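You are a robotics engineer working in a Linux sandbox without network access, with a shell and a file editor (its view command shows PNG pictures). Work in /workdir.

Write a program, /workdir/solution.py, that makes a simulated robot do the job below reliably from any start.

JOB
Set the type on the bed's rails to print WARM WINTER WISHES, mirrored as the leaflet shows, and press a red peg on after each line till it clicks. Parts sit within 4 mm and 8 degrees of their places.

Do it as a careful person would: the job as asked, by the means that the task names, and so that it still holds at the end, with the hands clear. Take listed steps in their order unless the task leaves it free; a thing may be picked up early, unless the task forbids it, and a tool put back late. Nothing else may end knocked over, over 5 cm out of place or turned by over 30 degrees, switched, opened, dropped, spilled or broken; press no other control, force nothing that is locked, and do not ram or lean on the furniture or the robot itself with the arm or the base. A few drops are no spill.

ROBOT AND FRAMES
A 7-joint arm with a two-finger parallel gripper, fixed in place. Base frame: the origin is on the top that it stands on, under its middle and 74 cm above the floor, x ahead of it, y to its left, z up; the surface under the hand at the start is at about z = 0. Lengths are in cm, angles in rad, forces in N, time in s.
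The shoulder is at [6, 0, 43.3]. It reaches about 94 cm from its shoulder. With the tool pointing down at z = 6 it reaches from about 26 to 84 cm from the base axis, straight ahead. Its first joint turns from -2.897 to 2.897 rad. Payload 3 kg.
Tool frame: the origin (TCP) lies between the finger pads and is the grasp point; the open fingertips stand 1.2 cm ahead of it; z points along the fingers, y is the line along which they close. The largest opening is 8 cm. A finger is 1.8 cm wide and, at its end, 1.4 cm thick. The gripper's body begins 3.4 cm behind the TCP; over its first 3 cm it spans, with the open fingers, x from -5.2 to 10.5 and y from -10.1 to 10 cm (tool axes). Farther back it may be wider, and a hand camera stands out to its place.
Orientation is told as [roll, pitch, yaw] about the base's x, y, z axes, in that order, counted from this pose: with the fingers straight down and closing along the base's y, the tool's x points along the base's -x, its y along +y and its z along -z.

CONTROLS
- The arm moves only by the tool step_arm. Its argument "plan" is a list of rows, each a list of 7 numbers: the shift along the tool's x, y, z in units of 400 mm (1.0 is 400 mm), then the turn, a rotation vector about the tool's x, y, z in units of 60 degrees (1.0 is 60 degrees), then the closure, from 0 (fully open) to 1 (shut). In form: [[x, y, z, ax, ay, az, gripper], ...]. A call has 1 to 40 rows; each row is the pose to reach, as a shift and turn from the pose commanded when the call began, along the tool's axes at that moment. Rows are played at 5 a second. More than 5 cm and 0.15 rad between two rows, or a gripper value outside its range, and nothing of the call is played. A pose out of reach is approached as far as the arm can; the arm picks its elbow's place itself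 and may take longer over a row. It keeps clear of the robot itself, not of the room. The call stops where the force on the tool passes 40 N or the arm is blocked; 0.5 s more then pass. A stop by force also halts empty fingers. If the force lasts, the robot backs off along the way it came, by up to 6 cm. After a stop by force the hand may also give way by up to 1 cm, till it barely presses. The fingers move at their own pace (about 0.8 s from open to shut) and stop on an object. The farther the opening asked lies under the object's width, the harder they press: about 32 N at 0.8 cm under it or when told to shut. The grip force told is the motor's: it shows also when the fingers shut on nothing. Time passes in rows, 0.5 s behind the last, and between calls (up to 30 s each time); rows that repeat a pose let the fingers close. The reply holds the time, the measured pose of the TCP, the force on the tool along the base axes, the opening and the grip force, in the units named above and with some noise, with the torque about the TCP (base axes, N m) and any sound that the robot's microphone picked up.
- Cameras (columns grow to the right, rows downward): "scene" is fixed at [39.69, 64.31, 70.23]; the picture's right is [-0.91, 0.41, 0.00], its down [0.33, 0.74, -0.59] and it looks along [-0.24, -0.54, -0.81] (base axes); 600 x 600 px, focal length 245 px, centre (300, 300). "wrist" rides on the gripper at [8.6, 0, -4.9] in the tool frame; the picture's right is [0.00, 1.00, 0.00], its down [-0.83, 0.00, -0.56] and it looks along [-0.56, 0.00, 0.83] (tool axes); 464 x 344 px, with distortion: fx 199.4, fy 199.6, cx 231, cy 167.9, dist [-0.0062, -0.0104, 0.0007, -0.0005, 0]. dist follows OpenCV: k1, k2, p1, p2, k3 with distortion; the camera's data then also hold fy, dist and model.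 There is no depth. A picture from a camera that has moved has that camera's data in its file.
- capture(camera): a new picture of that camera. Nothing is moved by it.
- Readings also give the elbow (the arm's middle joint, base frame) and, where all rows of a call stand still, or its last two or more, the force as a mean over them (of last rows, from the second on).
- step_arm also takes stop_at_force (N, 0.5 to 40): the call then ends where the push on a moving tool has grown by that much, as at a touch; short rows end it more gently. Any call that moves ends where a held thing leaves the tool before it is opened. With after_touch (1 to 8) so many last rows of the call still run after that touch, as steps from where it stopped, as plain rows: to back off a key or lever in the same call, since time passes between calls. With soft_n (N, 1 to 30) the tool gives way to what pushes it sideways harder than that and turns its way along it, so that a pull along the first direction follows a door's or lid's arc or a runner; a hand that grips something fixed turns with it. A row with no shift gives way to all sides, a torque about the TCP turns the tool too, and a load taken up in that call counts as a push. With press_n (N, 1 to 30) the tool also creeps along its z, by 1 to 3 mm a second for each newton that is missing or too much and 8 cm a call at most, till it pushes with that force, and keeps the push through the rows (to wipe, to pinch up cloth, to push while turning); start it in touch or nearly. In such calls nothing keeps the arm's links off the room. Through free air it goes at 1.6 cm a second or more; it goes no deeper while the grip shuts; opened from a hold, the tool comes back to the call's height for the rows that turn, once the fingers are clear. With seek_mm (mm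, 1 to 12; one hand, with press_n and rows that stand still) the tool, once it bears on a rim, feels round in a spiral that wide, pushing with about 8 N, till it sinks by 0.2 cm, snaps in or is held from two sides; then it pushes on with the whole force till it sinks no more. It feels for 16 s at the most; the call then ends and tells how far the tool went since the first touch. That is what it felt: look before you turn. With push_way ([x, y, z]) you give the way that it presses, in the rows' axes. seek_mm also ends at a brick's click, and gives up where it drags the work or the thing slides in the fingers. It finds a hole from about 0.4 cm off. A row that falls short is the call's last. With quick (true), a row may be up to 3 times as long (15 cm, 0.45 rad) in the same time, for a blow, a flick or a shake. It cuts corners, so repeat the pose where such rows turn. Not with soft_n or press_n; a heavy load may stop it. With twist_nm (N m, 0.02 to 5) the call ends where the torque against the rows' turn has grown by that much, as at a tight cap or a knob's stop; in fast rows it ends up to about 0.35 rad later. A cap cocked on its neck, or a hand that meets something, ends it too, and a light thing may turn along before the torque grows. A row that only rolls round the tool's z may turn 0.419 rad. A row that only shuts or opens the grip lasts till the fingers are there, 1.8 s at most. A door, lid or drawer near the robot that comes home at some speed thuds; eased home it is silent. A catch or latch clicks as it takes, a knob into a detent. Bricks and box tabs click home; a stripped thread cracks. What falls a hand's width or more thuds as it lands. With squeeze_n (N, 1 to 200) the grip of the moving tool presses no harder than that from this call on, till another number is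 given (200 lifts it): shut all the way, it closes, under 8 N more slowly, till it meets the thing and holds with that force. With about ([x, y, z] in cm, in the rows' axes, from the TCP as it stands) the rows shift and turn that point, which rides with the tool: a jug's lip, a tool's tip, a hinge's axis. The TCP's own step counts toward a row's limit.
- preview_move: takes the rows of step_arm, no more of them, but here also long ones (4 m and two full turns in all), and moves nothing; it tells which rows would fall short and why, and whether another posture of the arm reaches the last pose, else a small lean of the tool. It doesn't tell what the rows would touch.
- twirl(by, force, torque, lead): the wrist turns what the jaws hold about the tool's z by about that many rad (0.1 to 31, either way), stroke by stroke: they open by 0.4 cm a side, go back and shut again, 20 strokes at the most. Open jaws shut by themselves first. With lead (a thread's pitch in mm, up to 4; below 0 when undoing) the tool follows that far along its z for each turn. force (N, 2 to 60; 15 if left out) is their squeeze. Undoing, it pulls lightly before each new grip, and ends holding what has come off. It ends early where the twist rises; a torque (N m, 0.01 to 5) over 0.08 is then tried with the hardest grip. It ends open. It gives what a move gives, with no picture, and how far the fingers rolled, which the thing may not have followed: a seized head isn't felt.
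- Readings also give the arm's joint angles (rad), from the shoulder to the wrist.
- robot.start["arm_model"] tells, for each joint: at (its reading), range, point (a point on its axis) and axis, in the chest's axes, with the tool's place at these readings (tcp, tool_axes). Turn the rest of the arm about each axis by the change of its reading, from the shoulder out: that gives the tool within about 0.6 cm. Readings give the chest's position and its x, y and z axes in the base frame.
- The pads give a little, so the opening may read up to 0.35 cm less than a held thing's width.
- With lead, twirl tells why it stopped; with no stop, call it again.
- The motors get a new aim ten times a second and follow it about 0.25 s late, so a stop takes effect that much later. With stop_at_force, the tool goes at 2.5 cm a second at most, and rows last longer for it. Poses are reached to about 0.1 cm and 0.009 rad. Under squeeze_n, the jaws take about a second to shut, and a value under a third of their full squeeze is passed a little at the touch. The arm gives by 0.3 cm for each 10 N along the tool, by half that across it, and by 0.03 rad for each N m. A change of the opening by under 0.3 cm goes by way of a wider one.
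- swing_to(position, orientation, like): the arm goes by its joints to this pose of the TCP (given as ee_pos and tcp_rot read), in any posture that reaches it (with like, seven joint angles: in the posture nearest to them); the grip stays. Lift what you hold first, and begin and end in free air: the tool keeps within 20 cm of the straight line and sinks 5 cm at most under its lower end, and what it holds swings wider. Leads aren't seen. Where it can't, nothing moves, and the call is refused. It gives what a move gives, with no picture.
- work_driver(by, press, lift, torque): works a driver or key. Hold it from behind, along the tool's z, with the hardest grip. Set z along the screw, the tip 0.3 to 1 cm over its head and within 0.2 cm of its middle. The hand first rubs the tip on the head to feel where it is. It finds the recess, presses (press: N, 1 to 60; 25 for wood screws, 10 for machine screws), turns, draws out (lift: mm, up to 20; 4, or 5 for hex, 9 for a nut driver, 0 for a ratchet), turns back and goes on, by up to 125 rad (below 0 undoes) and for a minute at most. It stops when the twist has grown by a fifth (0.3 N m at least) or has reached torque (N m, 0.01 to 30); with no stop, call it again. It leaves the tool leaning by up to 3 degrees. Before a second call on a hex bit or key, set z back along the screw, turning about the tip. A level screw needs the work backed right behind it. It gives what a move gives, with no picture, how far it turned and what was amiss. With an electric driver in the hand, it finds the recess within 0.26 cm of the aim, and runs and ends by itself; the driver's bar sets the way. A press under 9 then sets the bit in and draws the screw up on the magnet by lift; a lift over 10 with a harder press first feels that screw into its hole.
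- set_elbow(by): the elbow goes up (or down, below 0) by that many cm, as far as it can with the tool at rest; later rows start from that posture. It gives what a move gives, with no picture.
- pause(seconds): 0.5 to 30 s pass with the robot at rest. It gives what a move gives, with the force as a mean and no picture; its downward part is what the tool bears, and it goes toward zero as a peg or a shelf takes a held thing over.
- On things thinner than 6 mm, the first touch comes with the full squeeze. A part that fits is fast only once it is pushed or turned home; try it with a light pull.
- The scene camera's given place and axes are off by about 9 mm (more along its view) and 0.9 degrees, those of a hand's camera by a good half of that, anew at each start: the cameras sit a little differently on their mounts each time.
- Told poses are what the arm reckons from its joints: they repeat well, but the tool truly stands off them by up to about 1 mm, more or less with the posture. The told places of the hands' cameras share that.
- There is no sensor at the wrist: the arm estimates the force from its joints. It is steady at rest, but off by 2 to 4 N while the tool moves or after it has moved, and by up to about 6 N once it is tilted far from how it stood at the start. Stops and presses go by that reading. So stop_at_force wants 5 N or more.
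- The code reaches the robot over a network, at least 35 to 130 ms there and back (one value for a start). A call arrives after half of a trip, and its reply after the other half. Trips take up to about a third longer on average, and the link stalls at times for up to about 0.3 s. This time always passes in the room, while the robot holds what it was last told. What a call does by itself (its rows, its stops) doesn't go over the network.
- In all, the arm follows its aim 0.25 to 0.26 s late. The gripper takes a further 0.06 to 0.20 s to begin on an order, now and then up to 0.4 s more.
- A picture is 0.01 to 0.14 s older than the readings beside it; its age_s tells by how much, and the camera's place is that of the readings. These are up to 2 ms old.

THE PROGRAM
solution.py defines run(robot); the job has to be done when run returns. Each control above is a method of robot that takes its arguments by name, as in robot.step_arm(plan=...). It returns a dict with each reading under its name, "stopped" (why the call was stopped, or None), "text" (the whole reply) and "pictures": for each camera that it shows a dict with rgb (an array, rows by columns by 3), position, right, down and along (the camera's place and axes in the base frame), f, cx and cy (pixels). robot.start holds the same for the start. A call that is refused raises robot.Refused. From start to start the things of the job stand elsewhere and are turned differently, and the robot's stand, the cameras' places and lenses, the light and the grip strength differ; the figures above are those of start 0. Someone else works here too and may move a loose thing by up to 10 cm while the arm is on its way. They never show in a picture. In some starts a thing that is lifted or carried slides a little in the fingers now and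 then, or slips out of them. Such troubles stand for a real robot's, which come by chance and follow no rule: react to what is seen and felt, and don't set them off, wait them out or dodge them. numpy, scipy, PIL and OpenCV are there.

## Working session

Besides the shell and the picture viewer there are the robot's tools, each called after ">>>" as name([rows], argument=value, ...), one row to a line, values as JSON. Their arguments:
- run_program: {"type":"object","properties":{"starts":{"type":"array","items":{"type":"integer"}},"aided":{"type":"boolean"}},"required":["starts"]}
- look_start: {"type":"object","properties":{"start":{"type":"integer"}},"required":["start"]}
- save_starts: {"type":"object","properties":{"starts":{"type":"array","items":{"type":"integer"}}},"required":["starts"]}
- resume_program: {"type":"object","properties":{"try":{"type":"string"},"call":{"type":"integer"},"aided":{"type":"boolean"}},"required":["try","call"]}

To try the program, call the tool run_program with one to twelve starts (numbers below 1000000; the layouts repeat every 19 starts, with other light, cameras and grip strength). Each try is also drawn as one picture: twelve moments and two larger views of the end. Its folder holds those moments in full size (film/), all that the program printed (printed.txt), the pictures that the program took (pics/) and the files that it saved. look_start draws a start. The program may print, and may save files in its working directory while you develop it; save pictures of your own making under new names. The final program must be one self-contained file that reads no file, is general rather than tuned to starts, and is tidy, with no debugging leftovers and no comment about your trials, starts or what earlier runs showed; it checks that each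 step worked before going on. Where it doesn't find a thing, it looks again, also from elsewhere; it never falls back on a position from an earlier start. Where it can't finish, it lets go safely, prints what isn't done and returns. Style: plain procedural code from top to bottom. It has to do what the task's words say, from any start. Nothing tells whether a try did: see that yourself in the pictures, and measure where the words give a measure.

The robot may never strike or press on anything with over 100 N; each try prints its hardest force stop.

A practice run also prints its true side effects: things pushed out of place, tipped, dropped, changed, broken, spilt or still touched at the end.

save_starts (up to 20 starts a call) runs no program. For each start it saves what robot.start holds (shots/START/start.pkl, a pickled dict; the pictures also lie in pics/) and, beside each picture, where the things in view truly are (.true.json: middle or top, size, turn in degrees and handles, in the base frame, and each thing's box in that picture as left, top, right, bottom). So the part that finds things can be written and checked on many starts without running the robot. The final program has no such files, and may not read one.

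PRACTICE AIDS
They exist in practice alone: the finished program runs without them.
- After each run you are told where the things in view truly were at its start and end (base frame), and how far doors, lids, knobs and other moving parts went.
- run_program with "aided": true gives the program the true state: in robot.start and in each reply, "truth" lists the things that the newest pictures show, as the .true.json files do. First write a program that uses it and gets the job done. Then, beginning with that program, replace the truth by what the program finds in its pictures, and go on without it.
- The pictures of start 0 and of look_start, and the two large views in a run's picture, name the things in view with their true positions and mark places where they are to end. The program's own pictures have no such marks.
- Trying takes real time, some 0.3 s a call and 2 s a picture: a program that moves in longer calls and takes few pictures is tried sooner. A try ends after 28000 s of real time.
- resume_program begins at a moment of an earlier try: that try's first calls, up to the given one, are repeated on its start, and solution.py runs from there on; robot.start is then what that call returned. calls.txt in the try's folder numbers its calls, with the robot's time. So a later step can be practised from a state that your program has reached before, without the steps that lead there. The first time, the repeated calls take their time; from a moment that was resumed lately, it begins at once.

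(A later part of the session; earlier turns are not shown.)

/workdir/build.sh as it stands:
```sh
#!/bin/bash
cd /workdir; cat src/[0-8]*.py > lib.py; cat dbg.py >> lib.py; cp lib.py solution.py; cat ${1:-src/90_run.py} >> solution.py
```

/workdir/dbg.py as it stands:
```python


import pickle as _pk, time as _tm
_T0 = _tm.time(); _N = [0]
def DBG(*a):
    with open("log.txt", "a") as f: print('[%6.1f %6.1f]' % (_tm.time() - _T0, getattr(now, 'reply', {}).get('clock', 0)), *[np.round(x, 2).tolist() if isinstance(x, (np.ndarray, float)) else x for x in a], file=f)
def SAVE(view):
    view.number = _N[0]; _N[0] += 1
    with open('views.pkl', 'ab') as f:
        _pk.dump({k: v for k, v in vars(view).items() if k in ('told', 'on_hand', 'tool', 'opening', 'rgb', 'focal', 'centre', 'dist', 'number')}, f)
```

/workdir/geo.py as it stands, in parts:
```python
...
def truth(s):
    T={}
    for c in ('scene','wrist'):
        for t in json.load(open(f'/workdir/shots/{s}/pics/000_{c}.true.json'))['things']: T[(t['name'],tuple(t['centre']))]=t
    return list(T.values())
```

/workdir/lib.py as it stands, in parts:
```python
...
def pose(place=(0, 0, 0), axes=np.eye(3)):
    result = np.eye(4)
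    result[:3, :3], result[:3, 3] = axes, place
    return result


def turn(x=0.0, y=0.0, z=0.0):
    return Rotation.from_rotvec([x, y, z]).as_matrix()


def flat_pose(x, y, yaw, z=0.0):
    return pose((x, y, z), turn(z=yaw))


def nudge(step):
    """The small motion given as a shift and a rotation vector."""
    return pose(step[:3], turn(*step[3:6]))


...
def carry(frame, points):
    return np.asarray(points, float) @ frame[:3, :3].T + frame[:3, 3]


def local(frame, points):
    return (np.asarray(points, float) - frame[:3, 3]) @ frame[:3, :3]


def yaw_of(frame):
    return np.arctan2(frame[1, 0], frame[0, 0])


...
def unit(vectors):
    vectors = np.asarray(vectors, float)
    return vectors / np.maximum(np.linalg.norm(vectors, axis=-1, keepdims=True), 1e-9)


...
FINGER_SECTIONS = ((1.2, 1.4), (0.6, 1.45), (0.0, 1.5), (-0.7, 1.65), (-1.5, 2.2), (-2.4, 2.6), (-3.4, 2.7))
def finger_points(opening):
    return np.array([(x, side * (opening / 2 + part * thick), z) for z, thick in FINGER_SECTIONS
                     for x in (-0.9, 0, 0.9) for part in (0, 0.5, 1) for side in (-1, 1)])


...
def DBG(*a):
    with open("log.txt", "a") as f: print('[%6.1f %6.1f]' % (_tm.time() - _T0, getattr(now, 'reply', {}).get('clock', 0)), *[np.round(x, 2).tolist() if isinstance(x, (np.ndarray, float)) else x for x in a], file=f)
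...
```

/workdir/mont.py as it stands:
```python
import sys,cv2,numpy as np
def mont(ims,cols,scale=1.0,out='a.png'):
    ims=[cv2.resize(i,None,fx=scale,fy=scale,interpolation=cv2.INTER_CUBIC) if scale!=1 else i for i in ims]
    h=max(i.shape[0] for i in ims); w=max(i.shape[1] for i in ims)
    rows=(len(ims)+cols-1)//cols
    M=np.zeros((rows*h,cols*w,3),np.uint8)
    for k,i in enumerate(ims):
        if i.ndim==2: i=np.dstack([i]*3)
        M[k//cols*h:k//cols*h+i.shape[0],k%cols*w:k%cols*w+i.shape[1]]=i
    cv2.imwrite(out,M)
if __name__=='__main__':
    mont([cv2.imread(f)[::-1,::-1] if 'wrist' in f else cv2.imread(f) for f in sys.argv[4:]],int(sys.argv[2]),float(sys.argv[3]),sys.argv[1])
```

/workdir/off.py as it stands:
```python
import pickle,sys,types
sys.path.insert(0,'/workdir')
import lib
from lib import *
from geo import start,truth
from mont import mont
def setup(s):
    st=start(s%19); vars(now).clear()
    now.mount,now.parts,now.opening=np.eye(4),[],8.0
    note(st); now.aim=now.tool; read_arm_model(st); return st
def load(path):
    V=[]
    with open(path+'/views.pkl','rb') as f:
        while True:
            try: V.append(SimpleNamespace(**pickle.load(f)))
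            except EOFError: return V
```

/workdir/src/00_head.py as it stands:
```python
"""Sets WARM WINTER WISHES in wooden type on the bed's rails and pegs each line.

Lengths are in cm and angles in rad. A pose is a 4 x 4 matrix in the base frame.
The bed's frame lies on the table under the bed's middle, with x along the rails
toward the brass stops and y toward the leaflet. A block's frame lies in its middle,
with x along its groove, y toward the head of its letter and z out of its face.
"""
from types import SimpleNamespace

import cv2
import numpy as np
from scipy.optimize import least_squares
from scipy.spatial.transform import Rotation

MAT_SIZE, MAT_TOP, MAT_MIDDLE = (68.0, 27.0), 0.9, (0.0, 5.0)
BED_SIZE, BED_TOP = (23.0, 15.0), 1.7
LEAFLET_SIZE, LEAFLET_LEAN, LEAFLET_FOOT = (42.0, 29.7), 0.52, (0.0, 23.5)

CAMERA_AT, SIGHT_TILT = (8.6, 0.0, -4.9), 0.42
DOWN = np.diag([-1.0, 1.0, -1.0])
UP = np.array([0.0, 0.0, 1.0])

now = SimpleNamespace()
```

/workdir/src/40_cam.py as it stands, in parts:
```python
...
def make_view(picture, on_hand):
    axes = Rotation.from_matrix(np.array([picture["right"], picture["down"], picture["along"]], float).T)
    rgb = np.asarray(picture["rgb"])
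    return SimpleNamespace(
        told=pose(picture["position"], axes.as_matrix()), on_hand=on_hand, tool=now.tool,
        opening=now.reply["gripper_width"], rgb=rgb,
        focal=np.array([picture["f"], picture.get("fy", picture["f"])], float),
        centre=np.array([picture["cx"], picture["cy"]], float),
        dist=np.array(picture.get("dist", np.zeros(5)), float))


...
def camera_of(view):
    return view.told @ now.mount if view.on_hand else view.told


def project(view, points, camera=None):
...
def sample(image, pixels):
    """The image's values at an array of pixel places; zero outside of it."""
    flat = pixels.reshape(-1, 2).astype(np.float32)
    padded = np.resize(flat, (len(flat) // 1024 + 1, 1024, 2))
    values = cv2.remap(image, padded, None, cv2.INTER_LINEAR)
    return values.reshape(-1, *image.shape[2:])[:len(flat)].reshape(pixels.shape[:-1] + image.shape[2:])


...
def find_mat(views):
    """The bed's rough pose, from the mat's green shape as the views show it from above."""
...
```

```bash
cd /workdir; grep -h " 0 \[" runs/005*/log.txt | cut -c1-60; cat > src/50_edges.py <<'EOF'


# ---------------------------------------------------------------- fitting models to edges

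def tones(view):
    """The picture on a scale where its grain is about even."""
    if not hasattr(view, "tones"):
        view.tones = np.sqrt(cv2.GaussianBlur(view.rgb.astype(np.float32), (0, 0), 0.5) + 4)
    return view.tones


def open_view(view, margin=5):
    """1 where the picture shows the room and not the robot's hand."""
    if getattr(view, "open_margin", None) != margin:
        mask = np.ones(view.rgb.shape[:2], np.uint8)
        if view.on_hand:
            points = finger_points(view.opening)
            for side in (-1, 1):
                for near, far in zip(FINGER_SECTIONS, FINGER_SECTIONS[1:]):
                    piece = points[(points[:, 1] * side >= 0) & np.isin(points[:, 2], (near[0], far[0]))]
                    corners = cv2.convexHull(project(view, carry(view.tool, piece)).astype(np.int32))
                    cv2.fillConvexPoly(mask, corners, 0)
            body = carry(view.tool, [(2.2, 0, -3.7)])
            mask[int(project(view, body)[0, 1]):] = 0
        view.open = cv2.erode(mask, np.ones((2 * margin + 1,) * 2, np.uint8)).astype(np.float32)
        view.open[[0, -1]] = view.open[:, [0, -1]] = 0
        view.open_margin = margin
    return view.open


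def edge_points(segments, spacing, inset=0.0):
    """Points along straight edges, the edges' directions there and each point's edge number."""
    points, directions, numbers = [], [], []
    for number, (start, end) in enumerate(np.asarray(segments, float)):
        length = np.linalg.norm(end - start)
        count = max(1, round((length - 2 * inset) / spacing))
        along = inset + (np.arange(count) + 0.5) * (length - 2 * inset) / count
        points.append(start + along[:, None] * unit(end - start))
        directions.append(np.tile(unit(end - start), (count, 1)))
        numbers += [number] * count
    return np.vstack(points), np.vstack(directions), np.array(numbers)


def outline(middle, size, height):
    """The four edges of a level rectangle, counterclockwise."""
    corners = np.array([(-1, -1), (1, -1), (1, 1), (-1, 1)]) * np.array(size) / 2 + middle
    corners = np.c_[corners, np.full(4, height)]
    return np.stack([corners, np.roll(corners, -1, 0)], 1)


def hidden(eye, points, solids):
    """Which points have one of the solids between them and the eye."""
    result = np.zeros(len(points), bool)
    for frame, half in solids:
        start, way = local(frame, eye), (points - eye) @ frame[:3, :3] + 1e-9
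        a, b = (-half - start) / way, (half - start) / way
        enter, leave = np.minimum(a, b).max(1), np.maximum(a, b).min(1)
        result |= (enter < leave) & (enter < 0.995) & (leave > 0)
    return result


def seek_edges(view, image, points, directions, reach, signed=False, margin=5):
    """Searches across each projected edge point for the strongest step of the image.

    Gives the places found, the normals there and the steps' strengths, zero where
    nothing is seen. A signed search wants the image to fall to the edge's right.
    """
    pixels = project(view, points)
    along = unit(project(view, points + 0.05 * directions) - pixels)
    normals = along[:, ::-1] * [-1, 1]
    offsets = np.arange(-reach - 1, reach + 1.01, 0.5)
    spots = pixels[:, None] + offsets[:, None] * normals[:, None]
    profile = sum(sample(image, spots + shift * along[:, None]) for shift in (-1, 0, 1)) / 3
    steps = profile[:, :-2] - profile[:, 2:]
    steps = np.maximum(steps, 0) if signed else np.linalg.norm(steps, axis=-1)
    peaks = (steps[:, 1:-1] >= steps[:, :-2]) & (steps[:, 1:-1] > steps[:, 2:])
    peaks &= sample(open_view(view, margin), spots[:, 2:-2]) > 0.99
    worth = peaks * steps[:, 1:-1] * np.exp(-0.7 * (offsets[2:-2] / reach) ** 2)
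    best, rows = worth.argmax(1), np.arange(len(points))
    before, peak, after = (steps[rows, best + k] for k in range(3))
    offset = offsets[best + 2] + 0.25 * (after - before) / np.maximum(2 * peak - before - after, 1e-6)
    strength = np.where((worth[rows, best] > 0) & (sample(open_view(view, margin), pixels) > 0.99), peak, 0)
    return pixels + np.clip(offset, -reach, reach)[:, None] * normals, normals, strength


def edge_misses(view, points, found, camera=None):
    places, normals, weights = found
    return ((project(view, points, camera) - places) * normals).sum(1) * weights
EOF
cat > t2.py <<'EOF'
from off import *
import sys
np.set_printoptions(precision=3,suppress=True,linewidth=200)
def gsig(v):
    t=tones(v); return (t[...,1]-0.75*t[...,0]-0.25*t[...,2])/t.mean(2)
def ysig(v):
    t=tones(v); return (0.5*t[...,1]+0.5*t[...,0]-t[...,2])/t.mean(2)
def segs(d):
    # d: matx,maty,matyaw,matL,matW,matz,bedL,bedW,bedz, stop x, stop thick, stop len, pitch, stop z, stop y
    M=carry(flat_pose(*d[:3]),outline((0,0),d[3:5],d[5]))
    B=outline((0,0),d[6:8],d[8])[:,::-1]
    S=[outline((d[9],d[14]+k*d[12]),d[10:12],d[13]) for k in (-1,0,1)]
    return np.concatenate([M,B]+S)
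d0=np.array([0,5,0,68,27,.9,23,15,1.7,7.6,.8,3,4.8,2.8,0])
N=np.array([50,20,50,20,30,20,30,20]+[1,4,1,4]*3); idx=np.repeat(np.arange(len(N)),N); fr=np.concatenate([(np.arange(n)+1.)/(n+1) for n in N])
def pts(d):
    s=segs(d); return s[idx,0]+fr[:,None]*(s[idx,1]-s[idx,0]), unit(s[idx,1]-s[idx,0])
out={}
for run in sys.argv[1:]:
    s=int(run.split('start')[1]); setup(s); V=load(run); now.bed=find_mat(V[:1])[1]; V=[v for v in V if v.on_hand]
    x=np.r_[np.zeros(6),now.bed[:2,3],yaw_of(now.bed),d0,1,0,0]
    for v in V: v.g=gsig(v); v.y=ysig(v); v.f0=v.focal; v.c0=v.centre
    for it,reach in enumerate([22,14,8,4,3,2,2]):
        now.mount=nudge(x[:6]); bed=flat_pose(*x[6:9]); P,D=pts(x[9:24]); P=carry(bed,P); D=D@bed[:3,:3].T; obs=[]
        for v in V:
            v.open_margin=None
            eye=camera_of(v)[:3,3]; inn=np.cross(UP,D)
            facing=((eye-P)*inn).sum(1)
            ok=(local(camera_of(v),P)[:,2]>3)&(np.linalg.norm(P-eye,axis=1)<45)
            a=ok&((idx<4)|((idx<8)&(facing<0.5))); b=ok&(idx>=8)&(facing>-0.5)&(it>2)
            for m,im,thr in ((a,v.g,0.025),(b,v.y,0.04)):
                if m.sum()==0: continue
                pl,nr,st=seek_edges(v,im,P[m],D[m],reach,True,12 if it<2 else 6)
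                k=st>thr; obs.append((v,np.where(m)[0][k],(pl[k],nr[k],np.ones(k.sum()))))
        sig=np.r_[[1]*3,[.02]*3,10,10,1,np.ones(15)*(1 if it>2 else .01),np.array([.01,2,2])*(1e-4)]; sig[9:11]=2; sig[11]=.05; sig[12:14]=1
        x0=np.r_[np.zeros(6),x[6:9],d0,1,0,0]
        def res(x):
            m=nudge(x[:6]); P=carry(flat_pose(*x[6:9]),pts(x[9:24])[0])
            for v in V: v.focal=v.f0*x[24]; v.centre=v.c0+x[25:27]
            return np.concatenate([edge_misses(v,P[k],f,v.told@m) for v,k,f in obs]+[(x-x0)/sig])
        r=least_squares(res,x,loss='soft_l1',f_scale=max(.3,reach/8),x_scale=sig,max_nfev=12); x=r.x
    print(s,len(r.fun),np.median(np.abs(r.fun)).round(2),x[:3],np.degrees(x[3:6]).round(2),x[9:24].round(2))
    out[run]=(nudge(x[:6]),flat_pose(*x[6:9]),x[9:24])
print(np.median([o[2] for o in out.values()],0),np.std([o[2] for o in out.values()],0))
pickle.dump(out,open('cal.pkl','wb'))
EOF
./build.sh exp1.py; time python3 t2.py runs/004* runs/005*
```

```text
[  36.2   29.5] 29 -8 0 [27.97, -13.72, 15.15] [-0.32, 0.32,
[  35.7   31.1] 29 -8 0 [34.61, 3.12, 15.26] [-0.45, -0.0, -
[  34.9   29.1] 29 -8 0 [33.58, 2.97, 15.25] [-0.45, 0.0, -0
[  35.5   27.0] 29 -8 0 [25.85, -20.18, 15.21] [-0.31, 0.33,
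[  34.6   28.8] 29 -8 0 [24.93, -25.15, 15.27] [-0.31, 0.32,
[  33.4   28.8] 29 -8 0 [25.9, -22.19, 15.18] [-0.31, 0.32, 
0 1155 0.21 [-0.127 -0.125  0.805] [ 0.38 -0.08 -0.09] [ 0.03  4.47  0.   66.6  26.56  0.95 23.1  15.24  2.    7.39  0.81  3.02  4.79  3.37  0.02]
15 1290 0.34 [-0.03   0.169 -0.399] [-0.26  0.06  0.08] [ 0.02  4.47  0.   66.6  26.53  0.84 23.14 15.25  1.9   7.42  0.82  3.04  4.78  3.25  0.01]
6 1355 0.26 [ 0.422 -0.661 -1.041] [ 0.2   0.03 -0.1 ] [ 0.01  4.46  0.   66.56 26.54  0.95 23.09 15.21  2.02  7.37  0.86  3.05  4.79  3.33  0.  ]
1 1410 0.27 [-0.658 -0.329 -0.166] [ 0.35 -0.13 -0.21] [ 0.03  4.49 -0.   66.65 26.62  0.81 23.12 15.24  1.86  7.36  0.9   3.04  4.81  3.16  0.02]
10 1328 0.24 [-0.046 -0.132  0.025] [-0.09  0.07  0.44] [-0.    4.48 -0.   66.62 26.61  1.01 22.99 15.17  2.1   7.44  0.71  3.03  4.78  3.44 -0.01]
11 1299 0.29 [-0.36  -1.079  0.596] [0.38 0.2  0.34] [ 0.    4.48 -0.   66.62 26.6   0.84 23.07 15.2   1.89  7.36  0.78  3.03  4.79  3.27  0.01]
2 1418 0.26 [ 0.451 -0.36  -0.85 ] [ 0.38 -0.09 -0.46] [ 0.02  4.47 -0.   66.6  26.61  0.99 23.13 15.25  2.01  7.44  0.98  3.11  4.87  3.15  0.02]
3 1359 0.29 [-0.14  -0.079 -1.383] [-0.4  -0.48  0.43] [-0.03  4.48  0.   66.5  26.46  1.08 23.14 15.24  2.12  7.39  0.86  3.05  4.79  3.41  0.01]
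4 1336 0.27 [-0.703 -0.014 -0.13 ] [-0.13 -0.    0.47] [-0.01  4.46 -0.   66.68 26.62  0.95 23.12 15.26  1.9   7.49  0.94  3.11  4.92  2.95  0.07]
5 1316 0.3 [ 0.105  0.247 -0.674] [ 0.09 -0.22  0.35] [-0.01  4.5  -0.   66.56 26.57  1.08 23.12 15.27  2.09  7.38  0.81  3.06  4.76  3.47 -0.  ]
7 1177 0.26 [0.532 0.404 0.596] [-0.49  0.28 -0.21] [ 0.02  4.49 -0.   66.63 26.6   1.   23.13 15.23  2.02  7.54  1.04  3.22  4.98  2.75 -0.07]
8 1404 0.23 [-0.568 -0.01   0.728] [ 0.12 -0.25  0.18] [ 0.05  4.5  -0.   66.71 26.64  0.9  23.02 15.18  1.97  7.37  0.82  3.02  4.8   3.32  0.01]
9 1291 0.21 [ 0.402 -0.044  0.222] [-0.59 -0.06  0.04] [-0.01  4.51 -0.   66.65 26.65  0.92 23.   15.15  2.01  7.37  0.82  3.04  4.8   3.35  0.02]
[ 0.008  4.478 -0.    66.62  26.603  0.95  23.116 15.235  2.006  7.391  0.823  3.04   4.794  3.318  0.012] [0.021 0.015 0.001 0.053 0.05  0.082 0.05  0.036 0.081 0.053 0.085 0.053 0.063 0.196 0.029]
real	0m21.442s
user	0m39.306s
sys	0m0.119s
```

```bash
cd /workdir; sed -i 's/^d0=.*/d0=np.array([0,4.48,0,66.62,26.6,.9,23.1,15.22,1.92,7.39,.82,3.04,4.8,3.3,0])/; s/np.ones(15)\*(1 if it>2 else .01),np.array(\[.01,2,2\])\*(1e-4)\]; sig\[9:11\]=2; sig\[11\]=.05; sig\[12:14\]=1/np.ones(15)*1e-4,np.array([.02,3,3])*float(os.environ["FI"])]/; s/^import sys/import sys,os/; s/,x\[9:24\].round(2))/,x[24:],[np.median(edge_misses(v,carry(flat_pose(*x[6:9]),pts(x[9:24])[0])[k],f,v.told@nudge(x[:6])).__abs__()).round(1).item() for v,k,f in obs if len(k)>20])/' t2.py; FI=1 python3 t2.py runs/004* runs/005*[1237] | cut -c1-200;  FI=1e-4 python3 t2.py runs/004* runs/005* | cut -c1-200
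```

```text
0 1158 0.24 [-0.171 -0.193  0.893] [ 0.51 -0.13 -0.08] [ 0.999 -0.698 -1.027] [0.2, 0.3, 0.2, 0.3, 0.3, 0.4, 0.2, 0.2, 0.2, 0.2, 0.1, 0.2, 0.2]
15 1293 0.37 [-0.063  0.113 -0.28 ] [-0.02  0.03  0.08] [ 0.994 -0.415 -1.595] [0.4, 0.4, 0.4, 0.4, 0.3, 0.3, 0.2, 0.6, 0.4, 0.2, 0.4, 0.2, 0.6]
6 1360 0.29 [ 0.381 -0.777 -0.892] [ 0.37 -0.02 -0.09] [ 0.996 -0.59  -1.593] [0.2, 0.2, 0.4, 0.4, 0.4, 0.3, 0.4, 0.3, 0.2, 0.4, 0.2, 0.2, 0.2, 0.3]
1 1411 0.26 [-0.735 -0.348 -0.192] [ 0.36 -0.22 -0.2 ] [ 0.999 -1.228 -0.36 ] [0.3, 0.3, 0.2, 1.1, 0.2, 0.3, 0.6, 0.1, 0.4, 0.1, 0.3, 0.0, 0.3, 0.1, 0.2, 0.4, 0.2, 0.4]
11 1297 0.3 [-0.391 -1.086  0.596] [0.49 0.16 0.35] [ 0.998 -0.482 -0.648] [0.8, 0.2, 0.4, 0.3, 0.2, 0.4, 0.2, 0.2, 0.8, 0.2, 0.1, 0.3, 0.2, 0.2, 0.3, 0.5]
2 1459 0.24 [ 0.384 -0.431 -0.633] [ 0.49 -0.18 -0.43] [ 0.994 -1.052 -0.686] [0.1, 0.3, 0.2, 0.6, 0.3, 0.3, 0.2, 0.2, 0.3, 0.4, 0.1, 0.1, 0.2, 0.7, 0.2, 0.1, 0.2, 0.2]
3 1387 0.46 [-0.205 -0.097 -1.201] [-0.33 -0.63  0.46] [ 0.998 -1.097  0.215] [0.6, 0.5, 0.5, 0.3, 0.5, 0.4, 0.5, 0.3, 0.4, 0.4, 0.7, 0.5, 0.6, 0.6, 0.5, 0.4]
7 1196 0.27 [0.497 0.37  0.746] [-0.39  0.2  -0.17] [ 0.998 -0.714 -0.333] [0.5, 0.3, 0.3, 0.4, 0.3, 0.3, 0.3, 0.3, 0.1, 0.1, 0.1, 0.1, 0.4, 0.1, 0.1, 0.4, 0.2]
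[ 0.    4.48 -0.   66.62 26.6   0.9  23.1  15.22  1.92  7.39  0.82  3.04  4.8   3.3   0.  ] [0. 0. 0. 0. 0. 0. 0. 0. 0. 0. 0. 0. 0. 0. 0.]
0 1155 0.27 [-0.133 -0.147  0.86 ] [ 0.38 -0.06 -0.08] [ 1. -0. -0.] [0.2, 0.3, 0.3, 0.3, 0.2, 0.3, 0.2, 0.4, 0.2, 0.3, 0.2, 0.2, 0.2]
15 1286 0.39 [-0.04   0.195 -0.421] [-0.26  0.08  0.07] [ 1. -0. -0.] [0.5, 0.3, 0.3, 0.4, 0.5, 0.2, 0.3, 0.6, 0.5, 0.3, 0.4, 0.2, 0.5]
6 1356 0.3 [ 0.424 -0.667 -0.991] [ 0.21  0.02 -0.1 ] [ 1. -0. -0.] [0.4, 0.2, 0.4, 0.3, 0.4, 0.3, 0.3, 0.3, 0.2, 0.4, 0.2, 0.2, 0.2, 0.3]
1 1410 0.28 [-0.651 -0.325 -0.222] [ 0.31 -0.13 -0.21] [ 1. -0. -0.] [0.4, 0.2, 0.3, 0.5, 0.3, 0.2, 0.5, 0.2, 0.3, 0.2, 0.3, 0.0, 0.3, 0.1, 0.3, 0.5, 0.2, 0.5]
10 1358 0.26 [-0.049 -0.183  0.125] [-0.09  0.09  0.46] [ 1. -0. -0.] [0.1, 0.3, 0.3, 0.6, 0.4, 0.3, 0.2, 0.2, 0.2, 0.2, 0.1, 0.2, 0.1, 0.3, 0.3, 0.3]
11 1289 0.31 [-0.359 -1.066  0.547] [0.37 0.2  0.33] [ 1. -0. -0.] [0.6, 0.2, 0.4, 0.4, 0.3, 0.4, 0.2, 0.2, 0.8, 0.1, 0.2, 0.3, 0.1, 0.2, 0.3, 0.4]
2 1447 0.26 [ 0.456 -0.401 -0.755] [ 0.36 -0.09 -0.44] [ 1. -0. -0.] [0.2, 0.2, 0.3, 0.6, 0.2, 0.3, 0.3, 0.3, 0.3, 0.5, 0.1, 0.1, 0.2, 0.7, 0.2, 0.2, 0.2, 0.2]
3 1380 0.48 [-0.124 -0.108 -1.238] [-0.31 -0.55  0.45] [ 1. -0.  0.] [0.5, 0.5, 0.5, 0.3, 0.6, 0.4, 0.5, 0.5, 0.3, 0.3, 0.7, 0.5, 0.6, 0.6, 0.5, 0.2]
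4 1354 0.29 [-0.686 -0.007 -0.106] [-0.11 -0.05  0.47] [ 1. -0. -0.] [0.1, 0.3, 0.4, 0.4, 0.4, 0.2, 0.4, 0.2, 0.2, 0.3, 1.1, 0.6, 0.3, 0.1, 0.2, 0.3, 0.2]
5 1326 0.34 [ 0.101  0.168 -0.506] [ 0.07 -0.2   0.38] [ 1. -0.  0.] [0.4, 0.4, 0.3, 0.7, 0.4, 0.4, 0.4, 0.3, 0.3, 0.2, 0.2, 0.2, 0.2, 0.2, 0.3, 0.3, 0.6, 0.7]
7 1199 0.28 [0.536 0.371 0.696] [-0.48  0.27 -0.18] [ 1. -0. -0.] [0.5, 0.3, 0.3, 0.4, 0.3, 0.3, 0.4, 0.3, 0.1, 0.2, 0.1, 0.1, 0.4, 0.2, 0.2, 0.4, 0.2]
8 1405 0.25 [-0.578 -0.015  0.74 ] [ 0.13 -0.22  0.18] [ 1. -0. -0.] [0.2, 0.2, 0.2, 0.4, 0.2, 0.2, 0.2, 0.3, 0.1, 0.1, 0.3, 0.5, 0.6, 0.3, 0.2, 0.4, 0.3]
9 1296 0.27 [ 0.398 -0.053  0.251] [-0.56 -0.05  0.05] [ 1. -0. -0.] [0.3, 0.3, 0.1, 0.3, 0.1, 0.3, 0.2, 0.1, 0.2, 0.5, 0.4, 0.4, 0.3, 0.2, 0.5]
[ 0.    4.48  0.   66.62 26.6   0.9  23.1  15.22  1.92  7.39  0.82  3.04  4.8   3.3   0.  ] [0. 0. 0. 0. 0. 0. 0. 0. 0. 0. 0. 0. 0. 0. 0.]
```

```bash
cd /workdir; python3 - <<'EOF'
s=open('src/00_head.py').read()
s=s.replace("(68.0, 27.0), 0.9, (0.0, 5.0)","(66.62, 26.6), 0.9, (0.0, 4.48)").replace("BED_SIZE, BED_TOP = (23.0, 15.0), 1.7","BED_SIZE, BED_TOP = (23.1, 15.22), 1.9\nRAILS = (4.8, 0.0, -4.8)\nSTOP_SIZE, STOP_TOP, STOP_FACE = (0.8, 3.0), 3.3, 7.0")
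open('src/00_head.py','w').write(s)
s=open('src/40_cam.py').read()
s=s.replace('''centre=np.array([picture["cx"], picture["cy"]], float),''','''centre=np.array([picture["cx"], picture["cy"]], float) - 0.5,''')
open('src/40_cam.py','w').write(s)
s=open('off.py').read()
s=s.replace("except EOFError: return V","""except EOFError:
                if int(path.split('/')[-1][:3])<=5:
                    for v in V: v.centre=v.centre-0.5
                return V""")
open('off.py','w').write(s)
EOF
cat > src/55_bed.py <<'EOF'


# ---------------------------------------------------------------- the bed, the leaflet and the camera's mount

def tint(view, mix):
    return tones(view) @ np.float32(mix) / tones(view).mean(2)


def bed_edges(view, bed, reach, with_mat):
    """Points on the edges of the bed, its stops and the mat, and where the view shows them."""
    segments = [outline(MAT_MIDDLE, MAT_SIZE, MAT_TOP), outline((0, 0), BED_SIZE, BED_TOP)[:, ::-1]]
    segments += [outline((STOP_FACE + STOP_SIZE[0] / 2, rail), STOP_SIZE, STOP_TOP) for rail in RAILS]
    points, directions, numbers = edge_points(np.vstack(segments), 0.7, 0.25)
    spots, directions = carry(bed, points), directions @ bed[:3, :3].T
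    camera = camera_of(view)
    eye = camera[:3, 3]
    behind = ((eye - spots) * np.cross(UP, directions)).sum(1)
    usable = (local(camera, spots)[:, 2] > 3) & (np.linalg.norm(spots - eye, axis=1) < 45)
    usable &= ~hidden(eye, spots, [(part.pose, part.size / 2 + 0.3) for part in now.parts])
    green = usable & (((numbers < 4) & with_mat) | ((numbers // 4 == 1) & (behind < 0.5)))
    brass = usable & (numbers >= 8) & (behind > -0.5) & (reach < 6)
    kept, found = [np.zeros((0, 3))], [(np.zeros((0, 2)), np.zeros((0, 2)), np.zeros(0))]
    for chosen, mix, least in ((green, (-0.75, 1, -0.25), 0.025), (brass, (0.5, 0.5, -1), 0.04)):
        if chosen.any():
            places, normals, strength = seek_edges(view, tint(view, mix), spots[chosen], directions[chosen],
                                                   reach, signed=True, margin=15 if reach > 10 else 5)
            seen = strength > least
            kept.append(points[chosen][seen])
            found.append((places[seen], normals[seen], np.ones(seen.sum())))
    return np.vstack(kept), [np.concatenate(column) for column in zip(*found)]


def calibrate(views):
    """Fits the wrist camera's place on its mount and the bed's pose; tells whether they fit."""
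    values = np.r_[np.zeros(6), now.bed[:2, 3], yaw_of(now.bed)]
    spread = np.array([1, 1, 1, 0.02, 0.02, 0.02, 10, 10, 1])
    prior = values.copy()
    for reach in (24, 14, 8, 4, 2, 2):
        seen = [bed_edges(view, now.bed, reach, True) for view in views]

        def misses(values):
            mount, bed = nudge(values[:6]), flat_pose(*values[6:])
            return np.concatenate([edge_misses(view, carry(bed, points), found, view.told @ mount)
                                   for view, (points, found) in zip(views, seen)] + [(values - prior) / spread])

        fit = least_squares(misses, values, loss="soft_l1", f_scale=max(0.4, reach / 8), x_scale=spread, max_nfev=12)
        values = fit.x
        now.mount, now.bed = nudge(values[:6]), flat_pose(*values[6:])
    DBG('calib', values[:3], np.degrees(values[3:6]), values[6:8], np.degrees(values[8]), len(fit.fun), np.median(np.abs(fit.fun)))
    return len(fit.fun) > 120 * len(views) / 2 and np.median(np.abs(fit.fun)) < 0.75
EOF
./build.sh exp1.py; cat >> off.py <<'EOF'
import os,glob
np.set_printoptions(precision=3,suppress=True,linewidth=200)
def calib(run,n=None):
    s=int(run.split('start')[1]); setup(s); V=load(run); W=[v for v in V[2:] if v.on_hand]
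    if os.path.exists(run+'/cal.pkl'): now.mount,now.bed=pickle.load(open(run+'/cal.pkl','rb'))
    else:
        now.bed=find_mat(V[:1])[1]; calibrate(W[:4]); calibrate(W[:n or 16]); pickle.dump((now.mount,now.bed),open(run+'/cal.pkl','wb'))
    now.leaflet = now.bed @ pose((*LEAFLET_FOOT, 0), turn(x=np.pi / 2 - LEAFLET_LEAN))
    return s,W
def rect(v,frame,w,h,s,img=None):
    X,Y=np.meshgrid(np.arange(-w/2+s/2,w/2,s),np.arange(h/2-s/2,-h/2,-s))
    uv=project(v,carry(frame,np.dstack([X,Y,0*X]))).astype(np.float32)
    return cv2.remap(v.rgb if img is None else img,uv,None,cv2.INTER_CUBIC), cv2.remap(open_view(v),uv,None,cv2.INTER_LINEAR)
RUNS=sorted(glob.glob('runs/00[45]_*'))
lib.DBG=lambda *a:print(*[np.round(x, 2).tolist() if isinstance(x, (np.ndarray, float)) else x for x in a])
EOF
cat > t3.py <<'EOF'
from off import *
G={}
acc=0;wt=0
for run in RUNS:
    s,W=calib(run)
    for t in truth(s):
        if t['tilt']: continue
        F=flat_pose(*t['centre'][:2],np.radians(t['yaw']),t['foot_top_z'][1]-0.08)
        for v in W:
            e=local(F,camera_of(v)[:3,3]); d=np.linalg.norm(e)
            if e[2]/d<0.88 or d>24: continue
            im,m=rect(v,F,4,4,0.04)
            if m.min()<1: continue
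            G.setdefault(t['name'],[]).append(im.astype(np.float32))
ims=[];M={}
for n,L in sorted(G.items()):
    sig=[np.sqrt(i[...,1]+4) for i in L]; sig=[(g-g[20:80,35:65].mean())/g[20:80,35:65].std() for g in sig]
    A=np.mean(sig,0); sh=np.zeros((len(L),2))
    for it in range(3):
        for k,g in enumerate(sig):
            r=cv2.matchTemplate(g.astype(np.float32),A[18:82,22:78].astype(np.float32),cv2.TM_CCOEFF_NORMED)[12:25,16:29]; r=cv2.resize(r,None,fx=5,fy=5,interpolation=cv2.INTER_CUBIC); i,j=np.unravel_index(r.argmax(),r.shape); sh[k]=(j-32)/5,(i-32)/5
        sh-=sh.mean(0)
        w=lambda g,d:cv2.warpAffine(g,np.float32([[1,0,-d[0]],[0,1,-d[1]]]),(100,100),borderMode=cv2.BORDER_REPLICATE)
        A=np.mean([w(g,d) for g,d in zip(sig,sh)],0)
    I=np.mean([w(g,d) for g,d in zip(L,sh)],0); M[n]=I
    print(n,len(L),(sh.std(0)*.04).round(3))
    im=cv2.resize(I[:,:,::-1],(400,400),interpolation=cv2.INTER_CUBIC).clip(0,255).astype(np.uint8)
    for k in range(-3,4):
        for j in range(-3,4): cv2.circle(im,(200+50*k,200+50*j),1,(255,255,0),-1)
    ims.append(im)
pickle.dump(M,open('glyphs.pkl','wb'))
mont(ims,4,1,'a.png')
EOF
python3 t3.py
```

```text
calib [-0.18, -0.2, 0.87] [0.35, -0.07, -0.19] [41.03, 6.27] -134.98 778 0.3
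calib [-0.16, -0.18, 0.87] [0.41, -0.11, -0.08] [41.02, 6.26] -135.1 1539 0.26
calib [-0.06, 0.1, -0.4] [-0.32, 0.02, -0.01] [43.4, -24.45] -180.06 777 0.36
calib [-0.08, 0.16, -0.42] [-0.23, 0.06, 0.07] [43.4, -24.45] 179.92 1631 0.38
calib [0.43, -0.73, -0.97] [0.2, -0.13, 0.33] [24.53, 28.48] -90.5 837 0.32
calib [0.39, -0.71, -0.98] [0.24, 0.0, -0.1] [24.52, 28.49] -90.02 1721 0.28
calib [-0.71, -0.36, -0.22] [0.37, -0.1, -0.29] [33.51, -24.42] 180.12 809 0.28
calib [-0.69, -0.36, -0.21] [0.36, -0.17, -0.21] [33.49, -24.43] -180.0 1958 0.28
calib [-0.07, -0.21, 0.15] [-0.07, -0.03, 0.54] [44.51, 16.87] -135.07 771 0.31
calib [-0.08, -0.22, 0.16] [-0.09, 0.03, 0.47] [44.52, 16.87] -134.99 1819 0.25
calib [-0.38, -1.11, 0.56] [0.41, 0.16, 0.32] [24.38, 38.41] -89.91 807 0.3
calib [-0.39, -1.1, 0.57] [0.4, 0.17, 0.35] [24.4, 38.42] -89.98 1850 0.28
calib [0.4, -0.43, -0.74] [0.44, -0.05, -0.55] [38.6, -24.4] 180.15 806 0.27
calib [0.42, -0.45, -0.74] [0.37, -0.14, -0.44] [38.58, -24.41] -179.98 1983 0.25
calib [-0.18, -0.19, -1.24] [-0.46, -0.55, 0.41] [24.44, 38.43] -89.96 826 0.38
calib [-0.18, -0.15, -1.24] [-0.34, -0.56, 0.47] [24.43, 38.43] -90.07 1855 0.46
calib [-0.72, -0.02, -0.09] [-0.03, -0.12, 0.52] [44.51, 9.96] -134.94 840 0.27
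calib [-0.72, -0.06, -0.08] [-0.09, -0.09, 0.49] [44.52, 9.96] -134.97 1905 0.28
calib [0.08, 0.15, -0.48] [0.08, -0.27, 0.39] [41.01, 6.42] -135.03 738 0.33
calib [0.06, 0.13, -0.49] [0.1, -0.24, 0.39] [41.01, 6.41] -135.04 1712 0.32
calib [0.52, 0.34, 0.71] [-0.42, 0.18, -0.17] [24.41, 38.49] -89.99 649 0.3
calib [0.51, 0.33, 0.71] [-0.45, 0.23, -0.17] [24.41, 38.48] -90.0 1685 0.24
calib [-0.64, -0.06, 0.77] [0.15, -0.15, 0.04] [24.47, 43.57] -89.79 772 0.24
calib [-0.6, -0.06, 0.77] [0.14, -0.29, 0.18] [24.49, 43.55] -89.99 1881 0.24
calib [0.38, -0.08, 0.27] [-0.51, -0.13, 0.14] [44.45, 9.98] -135.04 764 0.21
calib [0.37, -0.1, 0.27] [-0.54, -0.09, 0.06] [44.45, 9.96] -135.0 1745 0.27
letter a block 9 [0.086 0.073]
letter e block 29 [0.096 0.082]
letter h block 11 [0.07  0.096]
letter i block 17 [0.074 0.089]
letter m block 9 [0.058 0.081]
letter n block 9 [0.072 0.069]
letter r block 17 [0.066 0.058]
letter s block 9 [0.096 0.077]
letter t block 11 [0.047 0.101]
letter w block 27 [0.083 0.088]
snowflake block 11 [0.059 0.082]
```

View /workdir/a.png

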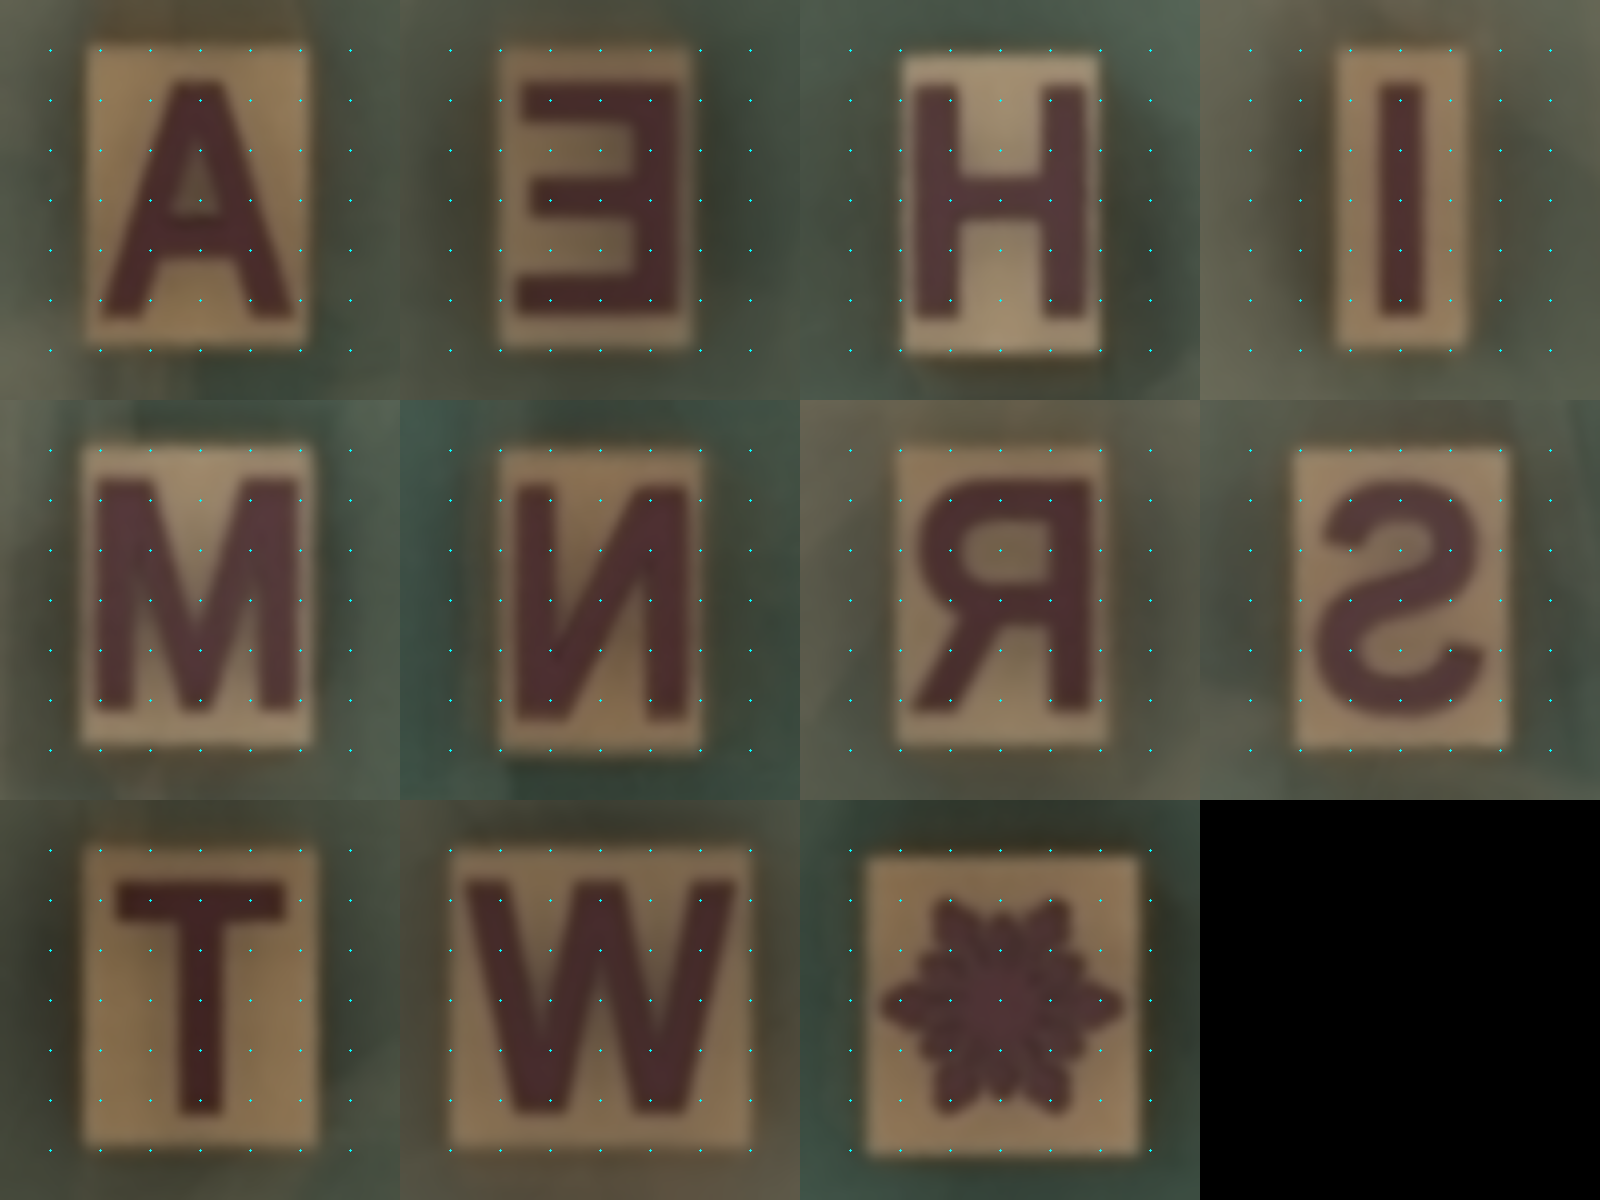

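```bash
cd /workdir; cat > t4.py <<'EOF'
from off import *
ims=[]
for run,k in (('runs/005_start3',10),('runs/005_start5',5),('runs/005_start2',9),('runs/005_start10',10),('runs/005_start8',8)):
    s,W=calib(run); v=W[k]
    L=np.log(cv2.GaussianBlur(v.rgb.astype(np.float32),(0,0),1.0)+6)
    f=lambda a,lo,hi:np.dstack([np.clip((a-lo)/(hi-lo)*255,0,255).astype(np.uint8)]*3)
    im=v.rgb[:,:,::-1].copy(); m=open_view(v,0); im[cv2.morphologyEx(m,cv2.MORPH_GRADIENT,np.ones((2,2)))>0]=(0,0,255)
    ims+=[im,f(L[...,0]-L[...,2],0,1.2),f(L[...,0]+L[...,2]-2*L[...,1],-.4,.8),f(L[...,0]-L[...,1],0,1.2)]
mont([i[::-1,::-1] for i in ims],4,1,'a.png')
EOF
python3 t4.py
```

```text
(no output)
```

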